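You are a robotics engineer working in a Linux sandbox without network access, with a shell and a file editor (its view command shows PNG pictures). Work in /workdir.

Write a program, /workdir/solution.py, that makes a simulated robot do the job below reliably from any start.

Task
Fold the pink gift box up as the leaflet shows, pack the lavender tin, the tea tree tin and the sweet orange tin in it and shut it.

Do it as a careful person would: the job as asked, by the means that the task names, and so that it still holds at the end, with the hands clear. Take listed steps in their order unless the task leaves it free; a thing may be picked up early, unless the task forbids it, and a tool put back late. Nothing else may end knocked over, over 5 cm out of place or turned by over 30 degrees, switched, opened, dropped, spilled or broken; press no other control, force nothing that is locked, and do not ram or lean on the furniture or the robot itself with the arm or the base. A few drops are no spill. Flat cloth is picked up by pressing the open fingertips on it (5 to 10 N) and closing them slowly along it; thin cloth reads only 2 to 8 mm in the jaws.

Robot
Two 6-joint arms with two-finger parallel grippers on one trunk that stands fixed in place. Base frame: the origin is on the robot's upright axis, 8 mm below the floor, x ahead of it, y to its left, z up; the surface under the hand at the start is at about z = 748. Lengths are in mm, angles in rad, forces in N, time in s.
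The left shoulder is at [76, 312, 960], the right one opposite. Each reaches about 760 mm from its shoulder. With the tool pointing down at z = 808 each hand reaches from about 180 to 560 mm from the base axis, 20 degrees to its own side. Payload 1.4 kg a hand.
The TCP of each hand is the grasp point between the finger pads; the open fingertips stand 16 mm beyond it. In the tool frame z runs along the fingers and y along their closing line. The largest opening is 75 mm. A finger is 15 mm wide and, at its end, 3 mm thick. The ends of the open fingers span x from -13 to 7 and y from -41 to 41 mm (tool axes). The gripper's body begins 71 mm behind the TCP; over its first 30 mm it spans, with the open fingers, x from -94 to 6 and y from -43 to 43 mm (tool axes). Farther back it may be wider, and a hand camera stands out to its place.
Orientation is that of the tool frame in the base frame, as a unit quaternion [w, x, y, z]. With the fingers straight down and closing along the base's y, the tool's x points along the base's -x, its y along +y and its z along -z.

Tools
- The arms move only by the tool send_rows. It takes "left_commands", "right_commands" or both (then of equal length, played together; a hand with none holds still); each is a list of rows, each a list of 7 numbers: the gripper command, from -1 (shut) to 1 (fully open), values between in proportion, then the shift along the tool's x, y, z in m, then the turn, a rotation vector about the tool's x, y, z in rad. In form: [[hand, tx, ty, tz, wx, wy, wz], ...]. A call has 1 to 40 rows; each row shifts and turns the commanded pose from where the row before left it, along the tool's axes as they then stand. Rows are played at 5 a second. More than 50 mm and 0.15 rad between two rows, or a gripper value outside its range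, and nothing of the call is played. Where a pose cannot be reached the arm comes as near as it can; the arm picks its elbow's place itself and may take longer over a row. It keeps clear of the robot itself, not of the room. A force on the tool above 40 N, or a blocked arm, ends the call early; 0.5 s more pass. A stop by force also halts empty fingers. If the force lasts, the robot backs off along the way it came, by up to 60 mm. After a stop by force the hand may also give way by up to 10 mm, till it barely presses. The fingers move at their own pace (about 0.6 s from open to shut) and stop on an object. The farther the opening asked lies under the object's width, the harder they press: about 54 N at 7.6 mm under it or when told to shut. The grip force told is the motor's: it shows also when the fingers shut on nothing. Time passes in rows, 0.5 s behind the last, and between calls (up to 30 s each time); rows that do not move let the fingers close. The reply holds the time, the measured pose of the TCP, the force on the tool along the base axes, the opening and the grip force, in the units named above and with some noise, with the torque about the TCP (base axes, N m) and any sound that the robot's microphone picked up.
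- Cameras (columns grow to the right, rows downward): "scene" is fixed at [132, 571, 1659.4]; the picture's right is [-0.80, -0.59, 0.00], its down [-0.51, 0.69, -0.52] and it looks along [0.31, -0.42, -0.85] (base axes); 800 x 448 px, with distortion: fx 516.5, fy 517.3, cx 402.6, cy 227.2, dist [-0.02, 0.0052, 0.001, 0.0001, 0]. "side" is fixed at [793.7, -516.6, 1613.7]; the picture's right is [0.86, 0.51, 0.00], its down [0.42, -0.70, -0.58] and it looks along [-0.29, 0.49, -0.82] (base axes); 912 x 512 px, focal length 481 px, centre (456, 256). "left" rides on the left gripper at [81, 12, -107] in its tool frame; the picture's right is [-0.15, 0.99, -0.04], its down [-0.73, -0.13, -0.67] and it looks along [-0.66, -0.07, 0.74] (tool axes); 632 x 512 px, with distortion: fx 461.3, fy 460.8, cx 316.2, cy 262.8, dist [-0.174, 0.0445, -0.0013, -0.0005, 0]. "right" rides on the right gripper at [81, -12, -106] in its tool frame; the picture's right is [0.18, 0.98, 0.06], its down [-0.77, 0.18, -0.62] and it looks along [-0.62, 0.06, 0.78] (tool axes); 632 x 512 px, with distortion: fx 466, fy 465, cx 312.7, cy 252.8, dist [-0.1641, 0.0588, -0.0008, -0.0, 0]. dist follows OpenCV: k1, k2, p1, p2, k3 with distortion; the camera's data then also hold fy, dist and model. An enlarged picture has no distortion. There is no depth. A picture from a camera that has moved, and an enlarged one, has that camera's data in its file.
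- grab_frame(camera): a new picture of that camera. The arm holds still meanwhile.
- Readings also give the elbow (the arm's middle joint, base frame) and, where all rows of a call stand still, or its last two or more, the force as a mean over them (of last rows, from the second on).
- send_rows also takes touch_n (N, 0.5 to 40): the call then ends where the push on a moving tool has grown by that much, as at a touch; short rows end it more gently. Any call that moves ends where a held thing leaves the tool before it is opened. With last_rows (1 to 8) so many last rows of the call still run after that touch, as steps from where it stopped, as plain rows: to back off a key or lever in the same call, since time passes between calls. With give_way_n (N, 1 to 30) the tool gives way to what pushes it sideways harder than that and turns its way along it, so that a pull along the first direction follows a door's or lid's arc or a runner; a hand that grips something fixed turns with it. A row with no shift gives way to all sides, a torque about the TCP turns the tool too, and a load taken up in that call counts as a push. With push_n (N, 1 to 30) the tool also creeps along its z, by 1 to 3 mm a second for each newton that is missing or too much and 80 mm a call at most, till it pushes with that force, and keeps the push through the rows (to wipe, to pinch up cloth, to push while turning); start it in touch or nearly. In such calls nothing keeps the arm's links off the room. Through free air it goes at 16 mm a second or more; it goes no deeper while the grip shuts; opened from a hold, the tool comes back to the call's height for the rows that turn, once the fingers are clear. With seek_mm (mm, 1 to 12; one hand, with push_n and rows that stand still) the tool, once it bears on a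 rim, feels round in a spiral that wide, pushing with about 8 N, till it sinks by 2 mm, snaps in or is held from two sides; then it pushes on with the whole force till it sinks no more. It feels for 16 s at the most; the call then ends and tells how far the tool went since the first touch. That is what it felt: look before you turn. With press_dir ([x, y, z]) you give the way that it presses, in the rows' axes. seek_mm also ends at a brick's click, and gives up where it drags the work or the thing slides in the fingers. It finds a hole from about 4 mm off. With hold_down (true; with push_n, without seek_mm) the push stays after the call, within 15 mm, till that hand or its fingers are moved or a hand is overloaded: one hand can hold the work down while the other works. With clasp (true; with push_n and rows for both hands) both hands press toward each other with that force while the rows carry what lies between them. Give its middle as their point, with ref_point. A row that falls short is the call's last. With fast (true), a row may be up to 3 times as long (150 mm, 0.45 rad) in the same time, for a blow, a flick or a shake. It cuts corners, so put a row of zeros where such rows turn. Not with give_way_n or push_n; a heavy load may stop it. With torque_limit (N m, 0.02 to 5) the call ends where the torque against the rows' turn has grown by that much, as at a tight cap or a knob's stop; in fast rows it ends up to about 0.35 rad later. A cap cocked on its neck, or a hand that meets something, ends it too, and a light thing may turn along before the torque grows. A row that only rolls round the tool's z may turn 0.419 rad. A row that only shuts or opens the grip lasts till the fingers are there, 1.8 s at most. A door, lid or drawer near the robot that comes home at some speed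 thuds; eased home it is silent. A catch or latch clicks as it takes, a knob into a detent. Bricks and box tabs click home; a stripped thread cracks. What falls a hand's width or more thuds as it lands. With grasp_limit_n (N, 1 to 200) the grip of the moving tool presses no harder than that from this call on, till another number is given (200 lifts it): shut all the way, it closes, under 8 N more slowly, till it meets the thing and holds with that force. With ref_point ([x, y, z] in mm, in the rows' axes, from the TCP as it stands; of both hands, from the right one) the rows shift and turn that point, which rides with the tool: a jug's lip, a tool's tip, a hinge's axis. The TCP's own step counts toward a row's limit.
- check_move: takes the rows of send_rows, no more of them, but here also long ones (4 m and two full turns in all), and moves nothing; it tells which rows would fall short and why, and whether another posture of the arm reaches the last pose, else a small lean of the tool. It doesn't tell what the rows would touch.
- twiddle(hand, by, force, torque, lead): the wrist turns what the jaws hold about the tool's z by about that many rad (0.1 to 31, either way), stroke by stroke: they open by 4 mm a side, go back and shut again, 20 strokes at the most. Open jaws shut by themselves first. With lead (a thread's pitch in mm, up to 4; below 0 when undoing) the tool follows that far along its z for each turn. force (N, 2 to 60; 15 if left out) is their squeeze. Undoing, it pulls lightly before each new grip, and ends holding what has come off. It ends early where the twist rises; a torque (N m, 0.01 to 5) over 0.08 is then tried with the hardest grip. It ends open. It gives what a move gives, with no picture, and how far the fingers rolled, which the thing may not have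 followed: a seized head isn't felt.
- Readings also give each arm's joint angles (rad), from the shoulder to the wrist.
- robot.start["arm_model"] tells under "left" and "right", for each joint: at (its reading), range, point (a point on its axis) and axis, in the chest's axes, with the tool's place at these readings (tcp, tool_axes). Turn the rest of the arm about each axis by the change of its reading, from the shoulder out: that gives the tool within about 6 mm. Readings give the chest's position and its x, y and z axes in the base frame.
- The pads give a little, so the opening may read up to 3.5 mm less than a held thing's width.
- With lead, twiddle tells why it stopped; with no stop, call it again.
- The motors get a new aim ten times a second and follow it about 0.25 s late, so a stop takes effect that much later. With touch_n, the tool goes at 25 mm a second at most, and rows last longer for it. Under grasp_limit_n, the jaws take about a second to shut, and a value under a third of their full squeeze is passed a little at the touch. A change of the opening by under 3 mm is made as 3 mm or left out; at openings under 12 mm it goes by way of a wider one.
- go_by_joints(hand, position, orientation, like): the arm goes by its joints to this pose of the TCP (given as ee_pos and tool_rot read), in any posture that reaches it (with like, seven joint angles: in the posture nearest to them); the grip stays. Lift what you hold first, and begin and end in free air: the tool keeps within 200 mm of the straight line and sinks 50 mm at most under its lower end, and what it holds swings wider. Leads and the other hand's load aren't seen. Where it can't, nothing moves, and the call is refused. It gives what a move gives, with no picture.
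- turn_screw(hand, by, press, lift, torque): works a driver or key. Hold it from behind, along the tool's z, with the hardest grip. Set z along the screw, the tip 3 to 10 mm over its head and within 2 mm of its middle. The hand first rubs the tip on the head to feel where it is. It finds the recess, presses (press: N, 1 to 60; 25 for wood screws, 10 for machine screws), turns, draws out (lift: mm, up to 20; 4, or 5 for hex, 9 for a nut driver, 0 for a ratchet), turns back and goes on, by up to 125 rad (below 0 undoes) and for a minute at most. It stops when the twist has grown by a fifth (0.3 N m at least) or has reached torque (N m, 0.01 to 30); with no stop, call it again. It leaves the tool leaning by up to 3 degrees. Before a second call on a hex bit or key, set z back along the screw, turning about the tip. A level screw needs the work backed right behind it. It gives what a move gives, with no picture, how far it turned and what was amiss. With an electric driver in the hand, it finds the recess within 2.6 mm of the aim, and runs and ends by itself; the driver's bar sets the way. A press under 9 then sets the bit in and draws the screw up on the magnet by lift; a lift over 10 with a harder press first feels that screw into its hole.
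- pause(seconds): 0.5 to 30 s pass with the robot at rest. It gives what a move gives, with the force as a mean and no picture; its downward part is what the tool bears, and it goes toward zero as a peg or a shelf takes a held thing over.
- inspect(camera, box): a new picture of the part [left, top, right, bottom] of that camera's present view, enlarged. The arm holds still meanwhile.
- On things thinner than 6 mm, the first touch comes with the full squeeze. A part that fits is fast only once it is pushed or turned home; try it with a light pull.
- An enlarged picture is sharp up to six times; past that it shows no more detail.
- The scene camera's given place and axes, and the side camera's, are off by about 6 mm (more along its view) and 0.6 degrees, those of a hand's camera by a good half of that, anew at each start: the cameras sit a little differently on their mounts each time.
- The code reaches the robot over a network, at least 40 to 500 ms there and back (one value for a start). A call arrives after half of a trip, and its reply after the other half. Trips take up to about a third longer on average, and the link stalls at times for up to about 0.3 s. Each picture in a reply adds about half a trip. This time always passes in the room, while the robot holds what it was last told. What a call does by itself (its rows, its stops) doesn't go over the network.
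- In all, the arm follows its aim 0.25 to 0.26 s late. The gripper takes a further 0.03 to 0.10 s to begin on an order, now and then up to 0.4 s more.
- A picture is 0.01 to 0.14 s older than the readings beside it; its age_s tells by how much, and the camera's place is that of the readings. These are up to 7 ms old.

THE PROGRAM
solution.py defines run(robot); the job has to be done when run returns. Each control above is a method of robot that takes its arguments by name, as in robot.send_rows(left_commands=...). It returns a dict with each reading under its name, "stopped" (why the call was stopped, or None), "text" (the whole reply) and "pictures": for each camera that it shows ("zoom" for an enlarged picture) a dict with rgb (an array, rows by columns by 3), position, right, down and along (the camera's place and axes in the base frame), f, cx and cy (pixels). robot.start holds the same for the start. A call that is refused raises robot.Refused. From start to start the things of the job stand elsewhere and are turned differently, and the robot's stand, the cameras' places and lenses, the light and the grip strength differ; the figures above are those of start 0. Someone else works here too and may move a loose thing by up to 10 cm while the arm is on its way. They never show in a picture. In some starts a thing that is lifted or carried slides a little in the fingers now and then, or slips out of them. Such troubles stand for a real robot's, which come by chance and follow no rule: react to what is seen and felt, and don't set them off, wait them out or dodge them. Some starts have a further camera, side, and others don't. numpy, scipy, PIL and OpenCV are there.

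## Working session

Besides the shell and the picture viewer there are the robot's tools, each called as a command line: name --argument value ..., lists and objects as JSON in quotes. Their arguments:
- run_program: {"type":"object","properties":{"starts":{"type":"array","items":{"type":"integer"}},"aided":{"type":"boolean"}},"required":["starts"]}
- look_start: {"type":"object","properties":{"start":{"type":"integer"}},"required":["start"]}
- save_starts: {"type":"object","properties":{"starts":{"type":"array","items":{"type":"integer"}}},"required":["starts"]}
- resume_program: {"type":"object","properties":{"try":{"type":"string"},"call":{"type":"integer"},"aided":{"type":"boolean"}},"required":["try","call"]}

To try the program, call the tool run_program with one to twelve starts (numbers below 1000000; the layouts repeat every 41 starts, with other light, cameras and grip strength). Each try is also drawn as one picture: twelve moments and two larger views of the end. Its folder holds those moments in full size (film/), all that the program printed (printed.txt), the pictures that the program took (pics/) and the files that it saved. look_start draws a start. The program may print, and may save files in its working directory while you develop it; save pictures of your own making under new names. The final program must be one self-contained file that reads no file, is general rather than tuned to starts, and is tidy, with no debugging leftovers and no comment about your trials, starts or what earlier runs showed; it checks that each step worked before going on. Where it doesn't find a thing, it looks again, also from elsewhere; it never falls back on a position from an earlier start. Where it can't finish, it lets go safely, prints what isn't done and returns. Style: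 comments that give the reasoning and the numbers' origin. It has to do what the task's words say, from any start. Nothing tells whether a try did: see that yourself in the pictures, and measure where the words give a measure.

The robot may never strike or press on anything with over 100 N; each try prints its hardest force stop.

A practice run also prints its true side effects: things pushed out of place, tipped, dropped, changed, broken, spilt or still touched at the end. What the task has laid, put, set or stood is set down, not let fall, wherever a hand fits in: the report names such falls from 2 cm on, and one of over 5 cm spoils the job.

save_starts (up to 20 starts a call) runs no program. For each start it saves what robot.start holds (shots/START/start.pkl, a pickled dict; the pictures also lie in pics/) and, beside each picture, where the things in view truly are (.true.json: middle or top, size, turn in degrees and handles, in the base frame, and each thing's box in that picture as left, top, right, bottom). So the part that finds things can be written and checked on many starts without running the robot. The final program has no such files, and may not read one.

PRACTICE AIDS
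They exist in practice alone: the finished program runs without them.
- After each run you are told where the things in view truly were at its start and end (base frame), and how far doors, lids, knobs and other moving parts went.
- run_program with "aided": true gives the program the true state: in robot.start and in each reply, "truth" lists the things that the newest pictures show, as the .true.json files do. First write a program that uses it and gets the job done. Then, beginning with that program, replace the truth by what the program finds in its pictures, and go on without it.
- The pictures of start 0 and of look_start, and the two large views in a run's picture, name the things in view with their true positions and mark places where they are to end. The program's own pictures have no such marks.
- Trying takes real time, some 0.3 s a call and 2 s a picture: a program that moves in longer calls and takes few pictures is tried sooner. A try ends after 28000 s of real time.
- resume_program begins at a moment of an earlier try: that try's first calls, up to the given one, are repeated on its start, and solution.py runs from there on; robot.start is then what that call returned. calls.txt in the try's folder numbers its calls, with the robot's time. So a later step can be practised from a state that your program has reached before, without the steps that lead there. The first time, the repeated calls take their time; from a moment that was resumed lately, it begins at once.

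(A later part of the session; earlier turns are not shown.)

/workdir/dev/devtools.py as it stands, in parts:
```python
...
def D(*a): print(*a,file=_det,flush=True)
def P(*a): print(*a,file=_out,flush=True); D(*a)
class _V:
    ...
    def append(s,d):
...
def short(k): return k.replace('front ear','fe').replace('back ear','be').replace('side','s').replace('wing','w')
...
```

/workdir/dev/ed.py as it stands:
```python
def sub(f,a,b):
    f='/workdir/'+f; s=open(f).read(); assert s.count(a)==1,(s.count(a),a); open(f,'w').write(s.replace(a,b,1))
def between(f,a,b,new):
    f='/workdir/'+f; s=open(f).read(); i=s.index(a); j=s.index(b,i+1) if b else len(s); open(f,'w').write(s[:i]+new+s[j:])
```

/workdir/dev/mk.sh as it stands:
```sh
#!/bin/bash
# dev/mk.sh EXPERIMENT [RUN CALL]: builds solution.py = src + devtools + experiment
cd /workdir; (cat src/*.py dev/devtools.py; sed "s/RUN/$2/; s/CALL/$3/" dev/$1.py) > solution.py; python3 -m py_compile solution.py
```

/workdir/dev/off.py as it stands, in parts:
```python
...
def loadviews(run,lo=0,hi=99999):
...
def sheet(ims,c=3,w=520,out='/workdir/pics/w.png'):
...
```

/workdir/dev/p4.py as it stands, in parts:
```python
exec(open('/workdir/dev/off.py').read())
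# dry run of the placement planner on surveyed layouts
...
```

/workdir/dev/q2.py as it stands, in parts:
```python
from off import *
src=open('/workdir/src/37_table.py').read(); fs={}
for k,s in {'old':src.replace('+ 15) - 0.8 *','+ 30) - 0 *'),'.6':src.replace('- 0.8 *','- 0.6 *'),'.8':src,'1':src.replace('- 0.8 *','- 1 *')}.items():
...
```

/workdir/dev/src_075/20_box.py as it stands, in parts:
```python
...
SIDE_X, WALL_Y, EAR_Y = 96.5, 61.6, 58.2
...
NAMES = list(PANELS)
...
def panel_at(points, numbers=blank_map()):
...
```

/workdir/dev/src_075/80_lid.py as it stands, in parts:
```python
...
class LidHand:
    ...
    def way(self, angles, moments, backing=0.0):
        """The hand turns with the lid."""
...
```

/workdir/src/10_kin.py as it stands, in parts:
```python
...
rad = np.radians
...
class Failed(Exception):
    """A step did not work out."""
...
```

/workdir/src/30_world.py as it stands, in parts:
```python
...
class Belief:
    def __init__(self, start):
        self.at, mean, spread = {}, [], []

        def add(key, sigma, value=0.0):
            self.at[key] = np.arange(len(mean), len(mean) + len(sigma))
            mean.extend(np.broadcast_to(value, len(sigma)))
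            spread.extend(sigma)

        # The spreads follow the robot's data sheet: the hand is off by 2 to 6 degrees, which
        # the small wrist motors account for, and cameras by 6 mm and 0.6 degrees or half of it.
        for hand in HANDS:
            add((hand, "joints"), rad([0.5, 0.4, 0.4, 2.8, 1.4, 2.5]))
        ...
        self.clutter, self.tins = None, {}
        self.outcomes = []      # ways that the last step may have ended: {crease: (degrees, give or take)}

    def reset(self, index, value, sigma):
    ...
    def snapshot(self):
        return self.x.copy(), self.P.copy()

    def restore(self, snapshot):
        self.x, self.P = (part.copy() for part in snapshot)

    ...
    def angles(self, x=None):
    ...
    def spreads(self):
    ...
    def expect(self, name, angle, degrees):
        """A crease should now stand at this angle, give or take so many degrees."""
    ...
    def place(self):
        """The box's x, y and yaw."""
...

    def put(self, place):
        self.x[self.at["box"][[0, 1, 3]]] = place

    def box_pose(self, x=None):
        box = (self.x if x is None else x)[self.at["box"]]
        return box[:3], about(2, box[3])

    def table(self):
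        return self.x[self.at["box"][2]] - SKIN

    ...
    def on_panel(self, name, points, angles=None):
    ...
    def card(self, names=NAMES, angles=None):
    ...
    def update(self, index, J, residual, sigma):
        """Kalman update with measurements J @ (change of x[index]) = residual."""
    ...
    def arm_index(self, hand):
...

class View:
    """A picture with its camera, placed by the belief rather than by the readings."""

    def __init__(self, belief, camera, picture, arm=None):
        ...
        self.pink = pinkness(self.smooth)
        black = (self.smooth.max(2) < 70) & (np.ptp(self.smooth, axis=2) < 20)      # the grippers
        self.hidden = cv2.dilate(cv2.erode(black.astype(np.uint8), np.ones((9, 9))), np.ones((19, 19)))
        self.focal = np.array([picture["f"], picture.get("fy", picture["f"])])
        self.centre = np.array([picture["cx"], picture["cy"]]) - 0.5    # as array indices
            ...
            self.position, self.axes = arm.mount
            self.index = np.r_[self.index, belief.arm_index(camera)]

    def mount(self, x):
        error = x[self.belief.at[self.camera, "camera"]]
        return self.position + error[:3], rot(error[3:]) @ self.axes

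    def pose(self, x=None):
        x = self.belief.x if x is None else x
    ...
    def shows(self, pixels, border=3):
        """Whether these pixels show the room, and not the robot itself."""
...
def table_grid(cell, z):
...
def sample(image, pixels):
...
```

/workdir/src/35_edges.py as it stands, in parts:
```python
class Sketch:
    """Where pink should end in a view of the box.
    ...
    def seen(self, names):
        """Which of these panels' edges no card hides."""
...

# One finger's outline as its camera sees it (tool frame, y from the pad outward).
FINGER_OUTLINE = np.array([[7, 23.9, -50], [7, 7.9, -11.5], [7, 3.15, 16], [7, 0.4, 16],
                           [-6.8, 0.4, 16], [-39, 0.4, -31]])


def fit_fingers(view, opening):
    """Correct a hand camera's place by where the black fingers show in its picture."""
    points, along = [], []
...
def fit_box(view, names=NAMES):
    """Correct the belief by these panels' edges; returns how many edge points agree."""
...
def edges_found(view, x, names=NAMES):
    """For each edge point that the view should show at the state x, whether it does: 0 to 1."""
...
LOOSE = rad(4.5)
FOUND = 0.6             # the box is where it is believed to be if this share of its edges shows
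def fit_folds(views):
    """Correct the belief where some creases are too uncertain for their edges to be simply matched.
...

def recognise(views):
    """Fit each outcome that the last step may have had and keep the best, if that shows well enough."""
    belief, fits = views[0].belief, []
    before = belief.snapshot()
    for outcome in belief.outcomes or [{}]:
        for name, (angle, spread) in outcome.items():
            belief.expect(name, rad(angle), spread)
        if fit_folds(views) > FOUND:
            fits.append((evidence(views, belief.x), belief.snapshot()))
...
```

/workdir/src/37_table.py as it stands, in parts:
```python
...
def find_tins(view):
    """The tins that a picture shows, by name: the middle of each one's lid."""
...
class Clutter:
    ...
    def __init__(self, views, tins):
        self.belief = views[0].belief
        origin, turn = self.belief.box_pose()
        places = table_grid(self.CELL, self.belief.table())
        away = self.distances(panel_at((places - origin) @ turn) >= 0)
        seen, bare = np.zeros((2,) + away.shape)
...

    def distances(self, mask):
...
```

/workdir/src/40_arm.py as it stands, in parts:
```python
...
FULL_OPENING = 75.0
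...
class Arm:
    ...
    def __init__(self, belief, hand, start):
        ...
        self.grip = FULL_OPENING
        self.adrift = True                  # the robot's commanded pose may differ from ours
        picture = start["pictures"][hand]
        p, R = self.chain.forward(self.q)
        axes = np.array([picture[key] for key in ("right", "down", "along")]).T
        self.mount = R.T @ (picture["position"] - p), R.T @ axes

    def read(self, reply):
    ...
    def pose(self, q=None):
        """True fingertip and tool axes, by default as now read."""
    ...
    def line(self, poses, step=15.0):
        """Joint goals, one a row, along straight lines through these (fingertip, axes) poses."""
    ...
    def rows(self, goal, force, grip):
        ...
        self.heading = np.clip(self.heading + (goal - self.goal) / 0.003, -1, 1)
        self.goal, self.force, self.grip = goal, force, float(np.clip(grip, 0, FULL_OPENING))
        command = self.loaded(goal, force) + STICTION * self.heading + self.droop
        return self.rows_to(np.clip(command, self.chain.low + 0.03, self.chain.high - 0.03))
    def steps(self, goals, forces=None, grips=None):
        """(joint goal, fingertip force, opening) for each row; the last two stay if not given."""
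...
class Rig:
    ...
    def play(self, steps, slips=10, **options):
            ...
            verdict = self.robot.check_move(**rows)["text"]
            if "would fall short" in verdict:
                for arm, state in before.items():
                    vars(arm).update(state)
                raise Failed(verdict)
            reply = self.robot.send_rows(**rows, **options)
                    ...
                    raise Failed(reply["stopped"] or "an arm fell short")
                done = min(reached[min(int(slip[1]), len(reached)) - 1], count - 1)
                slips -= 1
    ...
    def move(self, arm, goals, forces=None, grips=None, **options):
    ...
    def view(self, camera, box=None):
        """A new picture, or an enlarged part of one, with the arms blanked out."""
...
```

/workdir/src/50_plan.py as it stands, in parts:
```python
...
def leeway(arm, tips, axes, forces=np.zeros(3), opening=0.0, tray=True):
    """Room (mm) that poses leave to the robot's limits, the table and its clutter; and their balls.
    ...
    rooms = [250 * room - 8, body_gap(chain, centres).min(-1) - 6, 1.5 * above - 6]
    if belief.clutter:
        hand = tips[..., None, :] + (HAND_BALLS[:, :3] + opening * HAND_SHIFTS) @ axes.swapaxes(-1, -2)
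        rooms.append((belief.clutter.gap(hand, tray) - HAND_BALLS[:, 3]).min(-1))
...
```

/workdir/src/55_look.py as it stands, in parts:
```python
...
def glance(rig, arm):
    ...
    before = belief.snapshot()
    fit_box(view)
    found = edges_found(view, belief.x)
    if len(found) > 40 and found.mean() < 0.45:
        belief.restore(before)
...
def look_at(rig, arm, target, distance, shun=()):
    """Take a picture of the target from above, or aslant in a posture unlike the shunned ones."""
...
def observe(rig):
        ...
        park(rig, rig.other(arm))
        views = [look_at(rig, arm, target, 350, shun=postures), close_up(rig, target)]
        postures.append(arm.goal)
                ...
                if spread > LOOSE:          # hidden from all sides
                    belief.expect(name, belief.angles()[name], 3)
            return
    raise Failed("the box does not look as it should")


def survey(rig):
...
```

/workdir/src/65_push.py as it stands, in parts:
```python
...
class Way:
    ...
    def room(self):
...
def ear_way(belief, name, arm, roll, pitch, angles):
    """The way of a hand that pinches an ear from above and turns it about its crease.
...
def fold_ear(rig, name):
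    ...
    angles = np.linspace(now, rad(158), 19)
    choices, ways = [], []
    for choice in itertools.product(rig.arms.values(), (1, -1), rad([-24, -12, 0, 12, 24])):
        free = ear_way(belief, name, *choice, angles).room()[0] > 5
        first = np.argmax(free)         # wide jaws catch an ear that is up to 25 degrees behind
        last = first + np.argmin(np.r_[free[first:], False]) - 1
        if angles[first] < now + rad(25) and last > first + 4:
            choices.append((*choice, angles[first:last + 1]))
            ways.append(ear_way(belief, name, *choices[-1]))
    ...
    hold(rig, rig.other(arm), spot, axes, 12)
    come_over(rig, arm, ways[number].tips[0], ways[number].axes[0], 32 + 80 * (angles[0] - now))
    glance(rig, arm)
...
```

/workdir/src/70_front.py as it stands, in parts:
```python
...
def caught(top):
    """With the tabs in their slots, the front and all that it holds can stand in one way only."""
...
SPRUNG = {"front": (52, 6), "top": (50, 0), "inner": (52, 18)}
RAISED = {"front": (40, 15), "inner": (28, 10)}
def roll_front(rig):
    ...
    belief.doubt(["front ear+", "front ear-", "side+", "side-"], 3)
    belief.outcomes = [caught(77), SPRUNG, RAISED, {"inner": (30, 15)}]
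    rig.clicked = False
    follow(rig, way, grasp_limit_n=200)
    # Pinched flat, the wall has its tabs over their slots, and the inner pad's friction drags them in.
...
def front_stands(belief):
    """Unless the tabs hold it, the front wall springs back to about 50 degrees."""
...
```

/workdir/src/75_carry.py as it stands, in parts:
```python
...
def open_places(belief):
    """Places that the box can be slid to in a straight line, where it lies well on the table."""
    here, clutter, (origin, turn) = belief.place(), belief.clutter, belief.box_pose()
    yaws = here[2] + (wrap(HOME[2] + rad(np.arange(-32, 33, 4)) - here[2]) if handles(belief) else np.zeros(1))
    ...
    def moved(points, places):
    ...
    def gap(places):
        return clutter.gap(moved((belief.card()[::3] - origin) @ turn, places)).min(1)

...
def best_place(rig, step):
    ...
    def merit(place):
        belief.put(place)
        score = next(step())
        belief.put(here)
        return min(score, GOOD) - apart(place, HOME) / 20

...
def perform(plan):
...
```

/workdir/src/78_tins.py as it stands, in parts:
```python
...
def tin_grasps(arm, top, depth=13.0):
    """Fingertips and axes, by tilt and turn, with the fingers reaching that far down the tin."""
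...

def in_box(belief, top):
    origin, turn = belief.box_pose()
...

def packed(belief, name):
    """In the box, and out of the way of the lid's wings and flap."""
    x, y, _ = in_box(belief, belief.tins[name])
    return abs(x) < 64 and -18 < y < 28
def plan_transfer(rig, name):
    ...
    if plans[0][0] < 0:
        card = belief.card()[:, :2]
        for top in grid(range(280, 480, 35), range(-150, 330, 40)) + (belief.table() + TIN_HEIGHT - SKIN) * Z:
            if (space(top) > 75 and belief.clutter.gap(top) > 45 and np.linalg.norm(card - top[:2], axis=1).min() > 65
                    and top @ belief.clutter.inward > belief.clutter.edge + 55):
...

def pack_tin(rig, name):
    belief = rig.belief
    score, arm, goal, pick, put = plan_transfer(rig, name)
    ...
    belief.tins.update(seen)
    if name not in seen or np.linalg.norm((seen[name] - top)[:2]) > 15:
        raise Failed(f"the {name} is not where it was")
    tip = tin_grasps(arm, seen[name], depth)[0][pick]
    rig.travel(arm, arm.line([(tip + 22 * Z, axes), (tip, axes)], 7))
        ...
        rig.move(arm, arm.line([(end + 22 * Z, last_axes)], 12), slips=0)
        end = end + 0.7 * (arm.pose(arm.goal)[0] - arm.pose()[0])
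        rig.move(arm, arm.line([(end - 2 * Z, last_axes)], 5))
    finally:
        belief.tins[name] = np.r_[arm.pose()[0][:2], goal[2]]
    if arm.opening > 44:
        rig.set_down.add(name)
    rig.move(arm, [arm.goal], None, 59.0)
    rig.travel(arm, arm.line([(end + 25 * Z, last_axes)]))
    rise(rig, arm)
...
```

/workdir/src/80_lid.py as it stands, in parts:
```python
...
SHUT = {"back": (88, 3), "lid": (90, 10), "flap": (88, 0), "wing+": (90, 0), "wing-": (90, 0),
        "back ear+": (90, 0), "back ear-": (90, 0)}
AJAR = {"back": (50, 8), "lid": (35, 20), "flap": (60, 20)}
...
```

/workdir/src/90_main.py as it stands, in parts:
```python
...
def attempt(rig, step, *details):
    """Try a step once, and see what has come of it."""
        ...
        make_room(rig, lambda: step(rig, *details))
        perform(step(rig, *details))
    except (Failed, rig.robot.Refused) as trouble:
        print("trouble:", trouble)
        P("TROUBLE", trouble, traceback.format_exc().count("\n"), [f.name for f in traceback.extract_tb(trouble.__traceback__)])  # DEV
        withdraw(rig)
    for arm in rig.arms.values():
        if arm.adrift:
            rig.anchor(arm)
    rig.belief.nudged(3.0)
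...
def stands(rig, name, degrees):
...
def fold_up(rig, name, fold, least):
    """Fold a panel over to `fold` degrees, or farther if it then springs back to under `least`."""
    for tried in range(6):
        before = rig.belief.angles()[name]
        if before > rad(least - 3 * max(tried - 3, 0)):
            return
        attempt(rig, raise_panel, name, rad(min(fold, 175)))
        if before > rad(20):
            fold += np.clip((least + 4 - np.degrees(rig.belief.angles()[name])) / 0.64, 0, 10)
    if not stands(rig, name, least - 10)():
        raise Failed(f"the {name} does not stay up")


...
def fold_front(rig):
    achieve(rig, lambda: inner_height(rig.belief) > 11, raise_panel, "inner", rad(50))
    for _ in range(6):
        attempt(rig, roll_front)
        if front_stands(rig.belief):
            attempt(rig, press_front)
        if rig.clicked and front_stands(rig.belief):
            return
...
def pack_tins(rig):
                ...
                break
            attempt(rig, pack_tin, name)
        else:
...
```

```bash
cd /workdir/dev && cat > ed1.py <<'EOF'
from ed import *
# --- tins ride with the box
sub('src/30_world.py','''        return self.x.copy(), self.P.copy()
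''','''        return self.x.copy(), self.P.copy(), self.tins.copy()
''')
sub('src/30_world.py','''        self.x, self.P = (part.copy() for part in snapshot)''','''        self.x, self.P, self.tins = (part.copy() for part in snapshot)''')
sub('src/30_world.py','''    def put(self, place):
        self.x[self.at["box"][[0, 1, 3]]] = place
''','''    def put(self, place):
        """Take the box, with the tins that are in it, to be at this x, y and yaw."""
        spots = {name: self.in_box(top) for name, top in self.tins.items()}
        self.x[self.at["box"][[0, 1, 3]]] = place
        self.tins.update({name: self.on_panel("floor", spot) for name, spot in spots.items()
                          if abs(spot[0]) < SIDE_X and abs(spot[1]) < WALL_Y})
''')
sub('src/30_world.py','''    def table(self):
''','''    def in_box(self, points):
        origin, turn = self.box_pose()
        return (points - origin) @ turn

    def table(self):
''')
between('src/78_tins.py','def in_box(belief, top):','def packed(','')
sub('src/78_tins.py','in_box(belief, belief.tins[name])','belief.in_box(belief.tins[name])')
sub('src/37_table.py','''        origin, turn = self.belief.box_pose()
        places = table_grid(self.CELL, self.belief.table())
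        away = self.distances(panel_at((places - origin) @ turn) >= 0)''','''        origin, places = self.belief.box_pose()[0], table_grid(self.CELL, self.belief.table())
        away = self.distances(panel_at(self.belief.in_box(places)) >= 0)''')
sub('src/75_carry.py','here, clutter, (origin, turn) = belief.place(), belief.clutter, belief.box_pose()','here, clutter, origin = belief.place(), belief.clutter, belief.box_pose()[0]')
sub('src/75_carry.py','moved((belief.card()[::3] - origin) @ turn, places)','moved(belief.in_box(belief.card()[::3]), places)')
sub('src/75_carry.py','''        belief.put(place)
        score = next(step())
        belief.put(here)
''','''        before = belief.snapshot()
        belief.put(place)
        score = next(step())
        belief.restore(before)
''')
# --- own fingers masked by their shape
sub('src/30_world.py','''            self.index = np.r_[self.index, belief.arm_index(camera)]
''','''            self.index = np.r_[self.index, belief.arm_index(camera)]
            for side in (1, -1):
                finger = (FINGER_OUTLINE + arm.opening / 2 * Y) * [1, side, 1]
                outline = np.r_[finger, [[7, 0, -60], [7, 62 * side, -60]]]
                cv2.fillPoly(black, [self.pixels(outline, self.mount(belief.x)).astype(np.int32)], 1)
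        self.hidden = cv2.dilate(cv2.erode(black, np.ones((9, 9))), np.ones((19, 19)))
''')
sub('src/30_world.py','''        black = (self.smooth.max(2) < 70) & (np.ptp(self.smooth, axis=2) < 20)      # the grippers
        self.hidden = cv2.dilate(cv2.erode(black.astype(np.uint8), np.ones((9, 9))), np.ones((19, 19)))
''','''        black = np.uint8((self.smooth.max(2) < 70) & (np.ptp(self.smooth, axis=2) < 20))    # the grippers
''')
sub('src/35_edges.py','''# One finger's outline as its camera sees it (tool frame, y from the pad outward).
FINGER_OUTLINE = np.array([[7, 23.9, -50], [7, 7.9, -11.5], [7, 3.15, 16], [7, 0.4, 16],
                           [-6.8, 0.4, 16], [-39, 0.4, -31]])


''','')
sub('src/30_world.py','''class View:
''','''# One finger's outline as its camera sees it (tool frame, y from the pad outward).
FINGER_OUTLINE = np.array([[7, 23.9, -50], [7, 7.9, -11.5], [7, 3.15, 16], [7, 0.4, 16],
                           [-6.8, 0.4, 16], [-39, 0.4, -31]])


class View:
''')
# --- outcomes
between('src/35_edges.py','def recognise(views):',None,'''def likeness(view):
    """How well the belief explains a view: nearly all its edges should show, and all its card be pink."""
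    pixels = view.pixels(view.belief.card())
    pink = sample(cv2.dilate(view.pink, np.ones((5, 5))), pixels[None])[0, view.shows(pixels)]
    stray = np.sum(pink < np.median(pink) - 0.15) if len(pink) else 0
    return np.sum(edges_found(view, view.belief.x) - 0.75) - stray


def recognise(views):
    """Fit each outcome that the last step may have had and keep the best, if that shows well enough."""
    belief, fits = views[0].belief, []
    before = belief.snapshot()
    for number, outcome in enumerate(belief.outcomes or [{}]):
        for name, (angle, spread) in outcome.items():
            belief.expect(name, rad(angle), spread)
        if fit_folds(views) > FOUND:
            fits.append((sum(map(likeness, views)) + 10 * (number == 0), belief.snapshot()))
        belief.restore(before)
    if fits:
        D("evidence", [round(fit[0]) for fit in fits])  # DEV
        belief.restore(max(fits, key=lambda fit: fit[0])[1])
        belief.outcomes = []
    return bool(fits)
''')
sub('src/30_world.py','''        self.outcomes = []      # ways that the last step may have ended: {crease: (degrees, give or take)}
''','''        # Ways that the last step may have ended, the likeliest first: {crease: (degrees, give or take)}.
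        self.outcomes = []
''')
sub('src/55_look.py','''    fit_box(view)
    found = edges_found(view, belief.x)
    if len(found) > 40 and found.mean() < 0.45:''','''    agreed = fit_box(view)
    found = edges_found(view, belief.x)
    if len(found) > 40 and max(agreed, found.sum()) < 0.45 * len(found):''')
sub('src/55_look.py','''        card = belief.card()
        target = (card.min(0) + card.max(0)) / 2
''','''        unsure = [name for name, spread in belief.spreads().items()
                  if spread > LOOSE or any(name in outcome for outcome in belief.outcomes[1:])]
        target = sum(card.min(0) + card.max(0) for card in (belief.card(), belief.card(unsure or NAMES))) / 4
''')
sub('src/55_look.py','look_at(rig, arm, target, 350, shun=postures)','look_at(rig, arm, target, 370, shun=postures)')
sub('src/55_look.py','''                    belief.expect(name, belief.angles()[name], 3)
            return
''','''                    belief.expect(name, belief.angles()[name], 3)
            if rig.set_down:
                belief.tins.update(find_tins(views[0]))
            return
''')
sub('src/70_front.py','''    belief.outcomes = [caught(77), SPRUNG, RAISED, {"inner": (30, 15)}]
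    rig.clicked = False
''','''    belief.outcomes = [caught(77), SPRUNG, RAISED, {"inner": (30, 15)}]
    rig.clicked &= front_stands(belief)
''')
sub('src/90_main.py','''    for _ in range(6):
        attempt(rig, roll_front)
        if front_stands(rig.belief):
            attempt(rig, press_front)
        if rig.clicked and front_stands(rig.belief):''','''    for tried in range(7):
        attempt(rig, roll_front)
        if front_stands(rig.belief):
            attempt(rig, press_front)
        if front_stands(rig.belief) and (rig.clicked or tried > 1):''')
sub('src/90_main.py','''    for tried in range(6):
        before = rig.belief.angles()[name]
        if before > rad(least - 3 * max(tried - 3, 0)):
            return
        attempt(rig, raise_panel, name, rad(min(fold, 175)))
        if before > rad(20):
            fold += np.clip((least + 4 - np.degrees(rig.belief.angles()[name])) / 0.64, 0, 10)
    if not stands(rig, name, least - 10)():
        raise Failed(f"the {name} does not stay up")
''','''    short = 0.0             # what is let pass once further strokes gain nothing
    for _ in range(10):
        before = np.degrees(rig.belief.angles()[name])
        if before > least - short:
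            return
        attempt(rig, raise_panel, name, rad(min(fold, 175)))
        short += 2.5 * (before > least - 10)
        if before > 20:
            fold += np.clip((least + 4 - np.degrees(rig.belief.angles()[name])) / 0.64, 0, 10)
    raise Failed(f"the {name} does not stay up")
''')
# --- postures that gave trouble
sub('src/40_arm.py','''        self.adrift = True                  # the robot's commanded pose may differ from ours
''','''        self.adrift = True                  # the robot's commanded pose may differ from ours
        self.aim = self.q.copy()            # the last goal that was tried for
        self.shunned = []                   # such goals at which the present step has failed
''')
sub('src/40_arm.py','''        self.goal, self.force, self.grip = goal, force, float(np.clip(grip, 0, FULL_OPENING))
''','''        self.aim, self.goal, self.force, self.grip = goal, goal, force, float(np.clip(grip, 0, FULL_OPENING))
''')
sub('src/40_arm.py','''            if "would fall short" in verdict:
                for arm, state in before.items():
                    vars(arm).update(state)
                raise Failed(verdict)''','''            short = re.search(r"would fall short\\D*(\\d+)", verdict)
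            if short:
                for arm, state in before.items():
                    vars(arm).update(state, aim=steps[arm][reached[:int(short[1])][-1] - 1][0])
                raise Failed(verdict)''')
sub('src/40_arm.py','done = min(reached[min(int(slip[1]), len(reached)) - 1], count - 1)','done = min(reached[:int(slip[1])][-1], count - 1)')
sub('src/50_plan.py','''    if belief.clutter:
        hand =''','''    rooms += [100 * np.linalg.norm(q - posture, axis=-1) - 3 for posture in arm.shunned]
    if belief.clutter:
        hand =''')
sub('src/90_main.py','''        perform(step(rig, *details))
    except (Failed, rig.robot.Refused) as trouble:
        print("trouble:", trouble)
''','''        perform(step(rig, *details))
        for arm in rig.arms.values():
            arm.shunned = []
    except (Failed, rig.robot.Refused) as trouble:
        print("trouble:", trouble)
        for arm in rig.arms.values():       # so that the next try goes about it differently
            arm.shunned.append(arm.aim)
''')
sub('src/65_push.py','''        free = ear_way(belief, name, *choice, angles).room()[0] > 5
        first = np.argmax(free)         # wide jaws catch an ear that is up to 25 degrees behind
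''','''        way = ear_way(belief, name, *choice, angles)
        free, wide = (leeway(way.arm, way.tips, way.axes, opening=opening)[0] > 5 for opening in (0, jaws(angles)))
        first = np.argmax(free & wide)
''')
sub('src/65_push.py','''        if angles[first] < now + rad(25) and last > first + 4:''','''        if wide[first] and angles[first] < now + rad(25) and last > first + 4:''')
sub('src/65_push.py','''    choices, ways = [], []
    for choice in itertools.product(rig.arms.values(), (1, -1), rad([-24''','''    choices, ways = [], []

    def jaws(angle):
        """Wide jaws catch the ear although the hand starts up to 25 degrees ahead of it."""
        return 32 + 80 * (angle - now)

    for choice in itertools.product(rig.arms.values(), (1, -1), rad([-24''')
sub('src/65_push.py','32 + 80 * (angles[0] - now))','jaws(angles[0]))')
# --- tins
sub('src/78_tins.py','''def pack_tin(rig, name):
''','''def pack_tin(rig, name, wary):
    """Take a tin to its seat; when wary, only if the hand's camera shows it from close by."""
''')
sub('src/78_tins.py','''    if name not in seen or np.linalg.norm((seen[name] - top)[:2]) > 15:
        raise Failed(f"the {name} is not where it was")
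    tip = tin_grasps(arm, seen[name], depth)[0][pick]''','''    if wary and name not in seen or np.linalg.norm((belief.tins[name] - top)[:2]) > 15:
        raise Failed(f"the {name} is not where it was")
    tip = tin_grasps(arm, belief.tins[name], depth)[0][pick]''')
sub('src/78_tins.py','''        end = end + 0.7 * (arm.pose(arm.goal)[0] - arm.pose()[0])
        rig.move(arm, arm.line([(end - 2 * Z, last_axes)], 5))
''','''        lag = 0.7 * (arm.pose(arm.goal)[0] - arm.pose()[0])
        rig.move(arm, arm.line([(end + lag - 2 * Z, last_axes)], 5))
''')
sub('src/78_tins.py','''    if arm.opening > 44:
        rig.set_down''','''    if arm.opening > 44 and arm.pose()[0][2] < end[2] + 8:
        rig.set_down''')
sub('src/78_tins.py','''arm.line([(end + 25 * Z, last_axes)]))''','''arm.line([(end + lag + 25 * Z, last_axes)]))''')
sub('src/90_main.py','attempt(rig, pack_tin, name)','attempt(rig, pack_tin, name, tried < 3)')
EOF
python3 ed1.py && cd .. && grep -rhoE "would fall short[^(]*" runs/*/log.txt runs/*/detail.txt 2>/dev/null | sed 's/[0-9]\+/N/g' | sort | uniq -c | sort -rn | head -5; grep -rhoE "stopped in row [0-9]+" runs/*/log.txt | sort | uniq -c | sort -k5n | head -3
```

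```text
     12 would fall short: row N, N 
      8 would fall short: row N, N, N 
      8 would fall short: row N 
      6 would fall short: row N, N, N, N, N, N 
      2 would fall short: row N, N, N, N, N, N, N, N, N, N, N, N 
      9 stopped in row 1
     10 stopped in row 2
     15 stopped in row 3
```

```bash
cd /workdir/dev && cat >> off.py <<'EOF'
def remask(v):
    if v.q is None: return v
    black=np.zeros(v.hidden.shape,np.uint8)
    for side in (1,-1):
        finger=(FINGER_OUTLINE+v.d['opening'][v.camera]/2*Y)*[1,side,1]
        cv2.fillPoly(black,[v.pixels(np.r_[finger,[[7,0,-60],[7,62*side,-60]]],v.mount(v.belief.x)).astype(np.int32)],1)
    v.geo=black; v.hidden=v.hidden|cv2.dilate(cv2.erode(black,np.ones((9,9))),np.ones((19,19))); return v
def drawall(v):
    I=v.rgb.copy(); sk=Sketch(v,v.belief.x); m=sk.seen(NAMES)&v.shows(sk.lines[0]); f=edges_found(v,v.belief.x)
    for u,w in zip(sk.lines[0][m],f): cv2.circle(I,(int(round(u[0])),int(round(u[1]))),1,(0,255,0) if w>.4 else (0,0,255),-1)
    return I
EOF
cat > t_m.py <<'EOF'
from off import *
vs=loadviews('094_start5',60,130)
ims=[]
for v in [v for v in vs if v.q is not None][:3]:
    remask(v); I=v.rgb.copy(); I[v.geo>0,1]=160; ims.append(I)
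sheet(ims,3,400)
EOF
python3 t_m.py
```

```text
(no output)
```

View /workdir/pics/w.png

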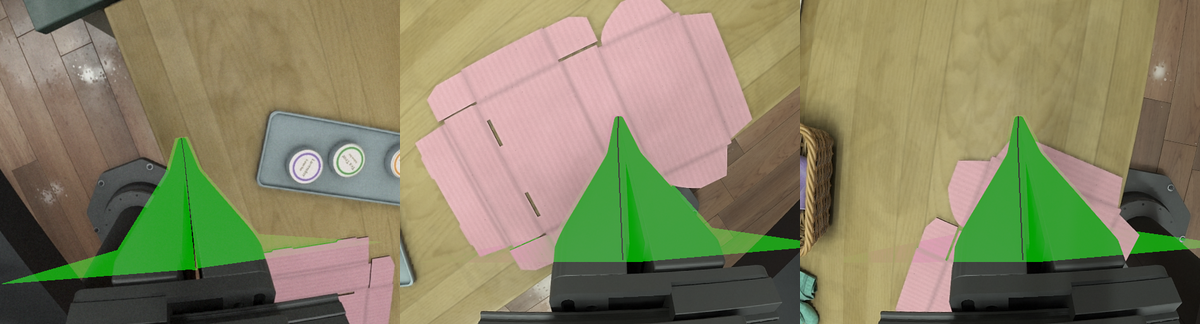

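```bash
cd /workdir/dev && python3 - <<'EOF'
from ed import *
sub('src/30_world.py','''                finger = (FINGER_OUTLINE + arm.opening / 2 * Y) * [1, side, 1]
                outline = np.r_[finger, [[7, 0, -60], [7, 62 * side, -60]]]
                cv2.fillPoly(black, [self.pixels(outline, self.mount(belief.x)).astype(np.int32)], 1)
''','''                outline = np.r_[FINGER_OUTLINE + arm.opening / 2 * Y, [[7, 0, -60], [7, 0, -110], [7, 65, -110]]]
                cv2.fillPoly(black, [np.int32(self.pixels(outline * [1, side, 1], self.mount(belief.x)))], 1)
''')
sub('dev/off.py','''        finger=(FINGER_OUTLINE+v.d['opening'][v.camera]/2*Y)*[1,side,1]
        cv2.fillPoly(black,[v.pixels(np.r_[finger,[[7,0,-60],[7,62*side,-60]]],v.mount(v.belief.x)).astype(np.int32)],1)''','''        outline = np.r_[FINGER_OUTLINE + v.d['opening'][v.camera] / 2 * Y, [[7, 0, -60], [7, 0, -110], [7, 65, -110]]]
        cv2.fillPoly(black, [np.int32(v.pixels(outline * [1, side, 1], v.mount(v.belief.x)))], 1)''')
EOF
python3 t_m.py
cat > t_rec.py <<'EOF'
from off import *
import re
for run in sys.argv[1:]:
    log=open(f'/workdir/runs/{run}/log.txt').read().split('\n')
    marks=[(int(l.split()[0]),l.split()[1]) for l in log if re.match(r'\d+ [A-Z_]+',l)]; c=0
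    for (n,name),nxt in zip(marks,marks[1:]+[(99999,'')]):
        if name not in('ROLL_FRONT','PRESS_FRONT','CLOSE_LID'): continue
        c+=1
        if c>4: break
        vs=[remask(v) for v in loadviews(run,n+5,nxt[0]) if v.d['who'] in('look_at','close_up')][:2]
        if len(vs)<2: continue
        b=vs[0].belief; vs[1].belief=b
        outs={'ROLL_FRONT':[caught(77),SPRUNG,RAISED,{"inner":(30,15)}],'PRESS_FRONT':[caught(90),SPRUNG],'CLOSE_LID':[SHUT,AJAR]}[name]
        before=b.snapshot(); res=[]
        for o in outs:
            for k,(a,s) in o.items(): b.expect(k,rad(a),s)
            f=fit_folds(vs); res.append(f'{f:.2f} {[round(likeness(v)) for v in vs]}'); b.restore(before)
        print(run,n,name,round(vs[0].d['truth']['front']['now']),' | '.join(res))
EOF
python3 t_rec.py 094_start{12,18,5,1,13,14}
```

```text
094_start12 545 ROLL_FRONT 90 0.96 [40, 42] | 0.95 [-4, 41] | 0.82 [-30, -20] | 0.82 [3, -242]
094_start12 596 ROLL_FRONT 89 0.96 [23, 65] | 0.93 [18, 44] | 0.95 [17, -9] | 0.95 [18, 52]
094_start12 653 ROLL_FRONT 89 0.96 [16, 66] | 0.93 [3, 47] | 0.95 [4, 30] | 0.95 [2, 54]
094_start12 712 ROLL_FRONT 89 0.95 [13, 28] | 0.92 [10, 10] | 0.95 [9, 26] | 0.94 [12, 17]
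094_start18 499 ROLL_FRONT 90 0.94 [8, 75] | 0.86 [-138, 64] | 0.82 [-93, -22] | 0.77 [-107, -203]
094_start18 552 PRESS_FRONT 89 0.95 [20, 77] | 0.90 [23, 3]
094_start18 584 ROLL_FRONT 89 0.95 [12, 74] | 0.94 [-11, 57] | 0.88 [-12, 33] | 0.84 [-45, 45]
094_start18 637 PRESS_FRONT 89 0.95 [27, 68] | 0.90 [29, -8]
094_start5 482 ROLL_FRONT 90 0.97 [9, 52] | 0.96 [22, 48] | 0.96 [22, 48] | 0.82 [18, -237]
094_start5 539 ROLL_FRONT 90 0.97 [41, 56] | 0.96 [33, 38] | 0.97 [17, 50] | 0.95 [21, 39]
094_start5 592 PRESS_FRONT 89 0.97 [41, 48] | 0.84 [-93, 33]
094_start5 616 ROLL_FRONT 89 0.97 [41, 50] | 0.97 [39, 37] | 0.97 [39, 43] | 0.97 [41, 51]
094_start1 531 ROLL_FRONT 52 0.76 [-31, -76] | 0.81 [-4, -65] | 0.70 [-6, -135] | 0.71 [-6, -210]
094_start1 584 ROLL_FRONT 90 0.85 [0, 23] | 0.81 [1, -19] | 0.80 [2, -35] | 0.81 [-1, -20]
094_start1 635 PRESS_FRONT 89 0.87 [28, 3] | 0.82 [29, -32]
094_start1 1174 CLOSE_LID 89 0.87 [6, -70] | 0.51 [-413, -316]
094_start13 552 ROLL_FRONT 90 0.92 [23, 32] | 0.90 [-14, -90] | 0.78 [-99, -148] | 0.84 [-1, -205]
094_start13 601 PRESS_FRONT 89 0.96 [21, 52] | 0.94 [21, -81]
094_start13 1165 CLOSE_LID 89 0.88 [-17, -42] | 0.57 [-459, -321]
094_start14 558 ROLL_FRONT 90 0.97 [10, 32] | 0.71 [-108, -247] | 0.94 [-31, -166] | 0.86 [-107, -126]
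094_start14 611 PRESS_FRONT 89 0.97 [36, -16] | 0.84 [-33, -162]
```

View /workdir/pics/w.png

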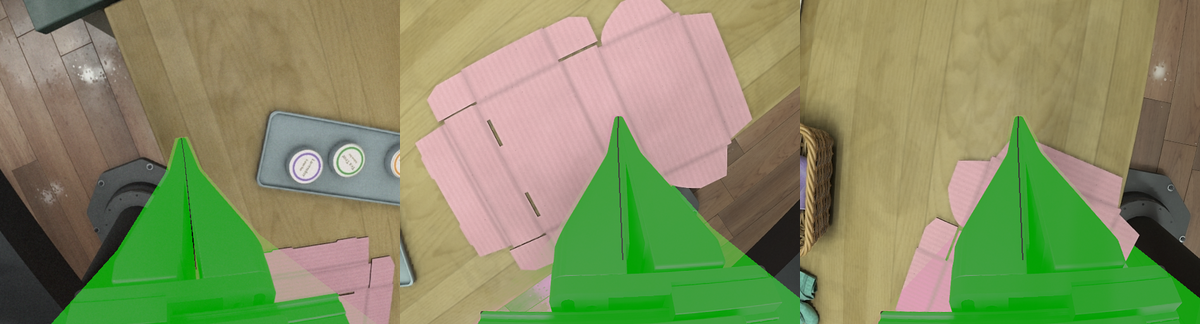

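```bash
cd /workdir && dev/mk.sh full && python3 -m pyflakes solution.py 2>/dev/null | head
```

```text
(no output)
```

run_program --starts '[41,46,53,17,59,6,7,8,10,11,15,16]' --aided true

```text
start 41: the program ran to its end; ended at 614 s after 358 calls; force stops 1, the hardest at 40 N; side effects: none; picture: runs/095_start41/film.png
truly, at the start (base frame, mm): pink gift box middle [417.0, -132.0, 750.0], turned -137.0 degrees; lavender tin middle [503.0, 106.0, 762.0], turned -173.0 degrees; pink gift box inside top [418.0, -133.0, 752.0], turned -137.0 degrees; tea tree tin middle [528.0, 195.0, 762.0], turned -112.0 degrees; sweet orange tin middle [489.0, 283.0, 762.0], turned -107.0 degrees; pink gift box right front ear middle [269.0, -150.0, 750.0], turned to -0.0 degrees (shut 90.0, open 0.0); pink gift box right side middle [328.0, -214.0, 750.0], turned to 0.0 degrees (shut 90.0, open 0.0); pink gift box front wall middle [358.0, -69.0, 750.0], turned to -0.0 degrees (shut 90.0, open 0.0); pink gift box wall top middle [340.0, -49.0, 750.0], turned to -0.0 degrees (shut 90.0, open 0.0); pink gift box inner wall middle [321.0, -30.0, 750.0], turned to -0.0 degrees (shut 90.0, open 0.0); pink gift box right back ear middle [387.0, -276.0, 750.0], turned to 0.0 degrees (shut 90.0, open 0.0); pink gift box back wall middle [475.0, -195.0, 750.0], turned to -0.0 degrees (shut 90.0, open 0.0); pink gift box left front ear middle [445.0, 14.0, 750.0], turned to -0.0 degrees (shut 90.0, open 0.0); pink gift box left side middle [505.0, -50.0, 750.0], turned to 0.0 degrees (shut 90.0, open 0.0); pink gift box right lid wing middle [452.0, -330.0, 750.0], turned to 0.0 degrees (shut 90.0, open 0.0); pink gift box lid middle [530.0, -254.0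, 750.0], turned to -0.0 degrees (shut 90.0, open 0.0)
truly, at the end (base frame, mm): pink gift box middle [369.0, -138.0, 750.0], turned 179.0 degrees; lavender tin middle [503.0, 106.0, 762.0], turned -173.0 degrees; pink gift box inside top [369.0, -140.0, 752.0], turned 179.0 degrees; tea tree tin middle [528.0, 195.0, 762.0], turned -112.0 degrees; sweet orange tin middle [489.0, 283.0, 762.0], turned -107.0 degrees; pink gift box left side middle [466.0, -141.0, 774.0], turned to 89.4 degrees (shut 90.0, open 0.0); pink gift box left back ear middle [471.0, -225.0, 774.0], turned to -16.6 degrees (shut 90.0, open 0.0); pink gift box left front ear middle [476.0, -54.0, 774.0], turned to -16.4 degrees (shut 90.0, open 0.0); pink gift box back wall middle [367.0, -224.0, 750.0], turned to 0.0 degrees (shut 90.0, open 0.0); pink gift box front wall middle [371.0, -52.0, 750.0], turned to 0.1 degrees (shut 90.0, open 0.0); pink gift box wall top middle [372.0, -25.0, 750.0], turned to -0.0 degrees (shut 90.0, open 0.0); pink gift box lid middle [365.0, -304.0, 750.0], turned to -0.1 degrees (shut 90.0, open 0.0); pink gift box inner wall middle [373.0, 2.0, 750.0], turned to -0.0 degrees (shut 90.0, open 0.0); pink gift box left lid wing middle [474.0, -310.0, 750.0], turned to 0.0 degrees (shut 90.0, open 0.0); pink gift box right side middle [248.0, -135.0, 750.0], turned to 0.0 degrees (shut 90.0, open 0.0); pink gift box right back ear middle [246.0, -220.0, 751.0], turned to 0.7 degrees (shut 90.0, open 0.0)
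truly, parts that move: pink gift box right front ear turns from 90 (shut) to 0 (open) degrees: -0 at the start, -0.1 to 0.2 on the way, 0.2 at the end; pink gift box right side turns from 90 (shut) to 0 (open) degrees: 0 at the start, 0 to 0.1 on the way, 0 at the end; pink gift box front wall turns from 90 (shut) to 0 (open) degrees: -0 at the start, -0 to 0.2 on the way, 0.1 at the end; pink gift box wall top turns from 90 (shut) to 0 (open) degrees: -0 at the start, -0 to -0 on the way, -0 at the end; pink gift box inner wall turns from 90 (shut) to 0 (open) degrees: -0 at the start, -0 to -0 on the way, -0 at the end; pink gift box right back ear turns from 90 (shut) to 0 (open) degrees: 0 at the start, 0 to 0.7 on the way, 0.7 at the end; pink gift box back wall turns from 90 (shut) to 0 (open) degrees: -0 at the start, -0.4 to 0.1 on the way, 0 at the end; pink gift box left front ear turns from 90 (shut) to 0 (open) degrees: -0 at the start, -41.4 to 0.4 on the way, -16.4 at the end
trouble: stopped in row 3 (right hand): the force on the tool passed its limit at 40 N (the readings are from after the stop); the commanded pose is now the measured one

start 46: the program ran to its end; ended at 1852 s after 1281 calls; force stops 1, the hardest at 40 N; side effects: none; picture: runs/095_start46/film.png
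truly, at the start (base frame, mm): pink gift box middle [435.0, -111.0, 744.0], turned 159.0 degrees; lavender tin middle [526.0, 176.0, 756.0], turned -146.0 degrees; pink gift box inside top [434.0, -113.0, 746.0], turned 159.0 degrees; tea tree tin middle [585.0, 154.0, 756.0], turned 108.0 degrees; sweet orange tin middle [663.0, 108.0, 756.0], turned 118.0 degrees; pink gift box right back ear middle [292.0, -148.0, 744.0], turned to 0.0 degrees (shut 90.0, open 0.0); pink gift box right side middle [322.0, -68.0, 744.0], turned to -0.0 degrees (shut 90.0, open 0.0); pink gift box right lid wing middle [272.0, -230.0, 744.0], turned to 0.0 degrees (shut 90.0, open 0.0); pink gift box back wall middle [404.0, -191.0, 744.0], turned to -0.0 degrees (shut 90.0, open 0.0); pink gift box right front ear middle [354.0, 13.0, 744.0], turned to -0.0 degrees (shut 90.0, open 0.0); pink gift box lid middle [376.0, -267.0, 744.0], turned to -0.0 degrees (shut 90.0, open 0.0); pink gift box front wall middle [466.0, -31.0, 744.0], turned to -0.0 degrees (shut 90.0, open 0.0); pink gift box wall top middle [476.0, -6.0, 744.0], turned to -0.0 degrees (shut 90.0, open 0.0); pink gift box inner wall middle [485.0, 19.0, 744.0], turned to -0.0 degrees (shut 90.0, open 0.0); pink gift box lid flap middle [348.0, -338.0, 744.0], turned to 0.0 degrees (shut 90.0, open 0.0); pink gift box left back ear middle [517.0, -234.0, 744.0], turned to 0.0 degrees (shut 90.0, open 0.0)
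truly, at the end (base frame, mm): pink gift box middle [397.0, -134.0, 744.0], turned 178.0 degrees; lavender tin middle [456.0, -139.0, 754.0], turned -105.0 degrees; pink gift box inside top [397.0, -136.0, 746.0], turned 178.0 degrees; tea tree tin middle [341.0, -137.0, 754.0], turned 42.0 degrees; sweet orange tin middle [404.0, -136.0, 754.0], turned 114.0 degrees; pink gift box right back ear middle [326.0, -190.0, 768.0], turned to 89.4 degrees (shut 90.0, open 0.0); pink gift box back wall middle [395.0, -197.0, 768.0], turned to 87.4 degrees (shut 90.0, open 0.0); pink gift box lid middle [397.0, -141.0, 792.0], turned to 92.7 degrees (shut 90.0, open 0.0); pink gift box right lid wing middle [304.0, -136.0, 774.0], turned to 88.5 degrees (shut 90.0, open 0.0); pink gift box left back ear middle [465.0, -194.0, 768.0], turned to 89.4 degrees (shut 90.0, open 0.0); pink gift box right side middle [300.0, -131.0, 768.0], turned to 89.7 degrees (shut 90.0, open 0.0); pink gift box left lid wing middle [488.0, -141.0, 775.0], turned to 92.4 degrees (shut 90.0, open 0.0); pink gift box wall top middle [399.0, -75.0, 792.0], turned to 87.6 degrees (shut 90.0, open 0.0); pink gift box left side middle [494.0, -137.0, 768.0], turned to 89.7 degrees (shut 90.0, open 0.0); pink gift box lid flap middle [398.0, -84.0, 772.0], turned to 86.9 degrees (shut 90.0, open 0.0); pink gift box right front ear middle [331.0, -74.0, 768.0], turned to 89.6 degrees (shut 90.0, open 0.0)
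truly, parts that move: pink gift box right back ear turns from 90 (shut) to 0 (open) degrees: 0 at the start, -38.7 to 138.1 on the way, 89.4 at the end; pink gift box right side turns from 90 (shut) to 0 (open) degrees: -0 at the start, -0 to 151.2 on the way, 89.7 at the end; pink gift box right lid wing turns from 90 (shut) to 0 (open) degrees: 0 at the start, 0 to 157.1 on the way, 88.5 at the end; pink gift box back wall turns from 90 (shut) to 0 (open) degrees: -0 at the start, -0.4 to 90.6 on the way, 87.4 at the end; pink gift box right front ear turns from 90 (shut) to 0 (open) degrees: -0 at the start, -38.3 to 157.5 on the way, 89.6 at the end; pink gift box lid turns from 90 (shut) to 0 (open) degrees: -0 at the start, -0.1 to 94.4 on the way, 92.7 at the end; pink gift box front wall turns from 90 (shut) to 0 (open) degrees: -0 at the start, -1.5 to 91.3 on the way, 89.4 at the end; pink gift box wall top turns from 90 (shut) to 0 (open) degrees: -0 at the start, -0.1 to 91.3 on the way, 87.6 at the end
trouble: stopped (right hand): the force on the tool passed its limit at 40 N (the readings are from after the stop); the commanded pose is now the measured one
trouble: the right hand cannot reach along its way
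trouble: the box is not as it was

start 53: the program ran to its end; ended at 744 s after 473 calls; force stops 0; side effects: none; picture: runs/095_start53/film.png
truly, at the start (base frame, mm): pink gift box middle [459.0, -233.0, 751.0], turned 139.0 degrees; lavender tin middle [624.0, 131.0, 763.0], turned -148.0 degrees; pink gift box inside top [458.0, -234.0, 753.0], turned 139.0 degrees; tea tree tin middle [581.0, 211.0, 763.0], turned -50.0 degrees; sweet orange tin middle [628.0, 29.0, 763.0], turned 45.0 degrees; pink gift box right back ear middle [312.0, -219.0, 751.0], turned to 0.0 degrees (shut 90.0, open 0.0); pink gift box right side middle [368.0, -154.0, 751.0], turned to 0.0 degrees (shut 90.0, open 0.0); pink gift box right lid wing middle [266.0, -289.0, 751.0], turned to 0.0 degrees (shut 90.0, open 0.0); pink gift box back wall middle [403.0, -298.0, 751.0], turned to -0.0 degrees (shut 90.0, open 0.0); pink gift box lid middle [351.0, -359.0, 751.0], turned to -0.0 degrees (shut 90.0, open 0.0); pink gift box right front ear middle [425.0, -88.0, 751.0], turned to -0.0 degrees (shut 90.0, open 0.0); pink gift box front wall middle [515.0, -168.0, 751.0], turned to -0.0 degrees (shut 90.0, open 0.0); pink gift box lid flap middle [301.0, -416.0, 751.0], turned to 0.0 degrees (shut 90.0, open 0.0); pink gift box wall top middle [533.0, -147.0, 751.0], turned to -0.0 degrees (shut 90.0, open 0.0); pink gift box left back ear middle [495.0, -376.0, 751.0], turned to 0.0 degrees (shut 90.0, open 0.0); pink gift box inner wall middle [550.0, -127.0, 751.0], turned to -0.0 degrees (shut 90.0, open 0.0)
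truly, at the end (base frame, mm): pink gift box middle [366.0, -169.0, 752.0], turned 177.0 degrees; lavender tin middle [624.0, 131.0, 763.0], turned -148.0 degrees; pink gift box inside top [366.0, -171.0, 753.0], turned 177.0 degrees; tea tree tin middle [581.0, 211.0, 763.0], turned -50.0 degrees; sweet orange tin middle [628.0, 29.0, 763.0], turned 45.0 degrees; pink gift box right side middle [265.0, -165.0, 776.0], turned to 79.7 degrees (shut 90.0, open 0.0); pink gift box right front ear middle [254.0, -81.0, 772.0], turned to -32.1 degrees (shut 90.0, open 0.0); pink gift box right back ear middle [246.0, -244.0, 773.0], turned to -37.0 degrees (shut 90.0, open 0.0); pink gift box front wall middle [370.0, -84.0, 751.0], turned to 0.4 degrees (shut 90.0, open 0.0); pink gift box wall top middle [371.0, -56.0, 751.0], turned to -0.0 degrees (shut 90.0, open 0.0); pink gift box back wall middle [362.0, -255.0, 752.0], turned to -0.6 degrees (shut 90.0, open 0.0); pink gift box right lid wing middle [249.0, -333.0, 752.0], turned to 0.1 degrees (shut 90.0, open 0.0); pink gift box inner wall middle [372.0, -29.0, 751.0], turned to 0.0 degrees (shut 90.0, open 0.0); pink gift box left side middle [462.0, -173.0, 776.0], turned to 91.5 degrees (shut 90.0, open 0.0); pink gift box lid middle [359.0, -335.0, 752.0], turned to -0.1 degrees (shut 90.0, open 0.0); pink gift box left front ear middle [483.0, -92.0, 776.0], turned to -35.7 degrees (shut 90.0, open 0.0)
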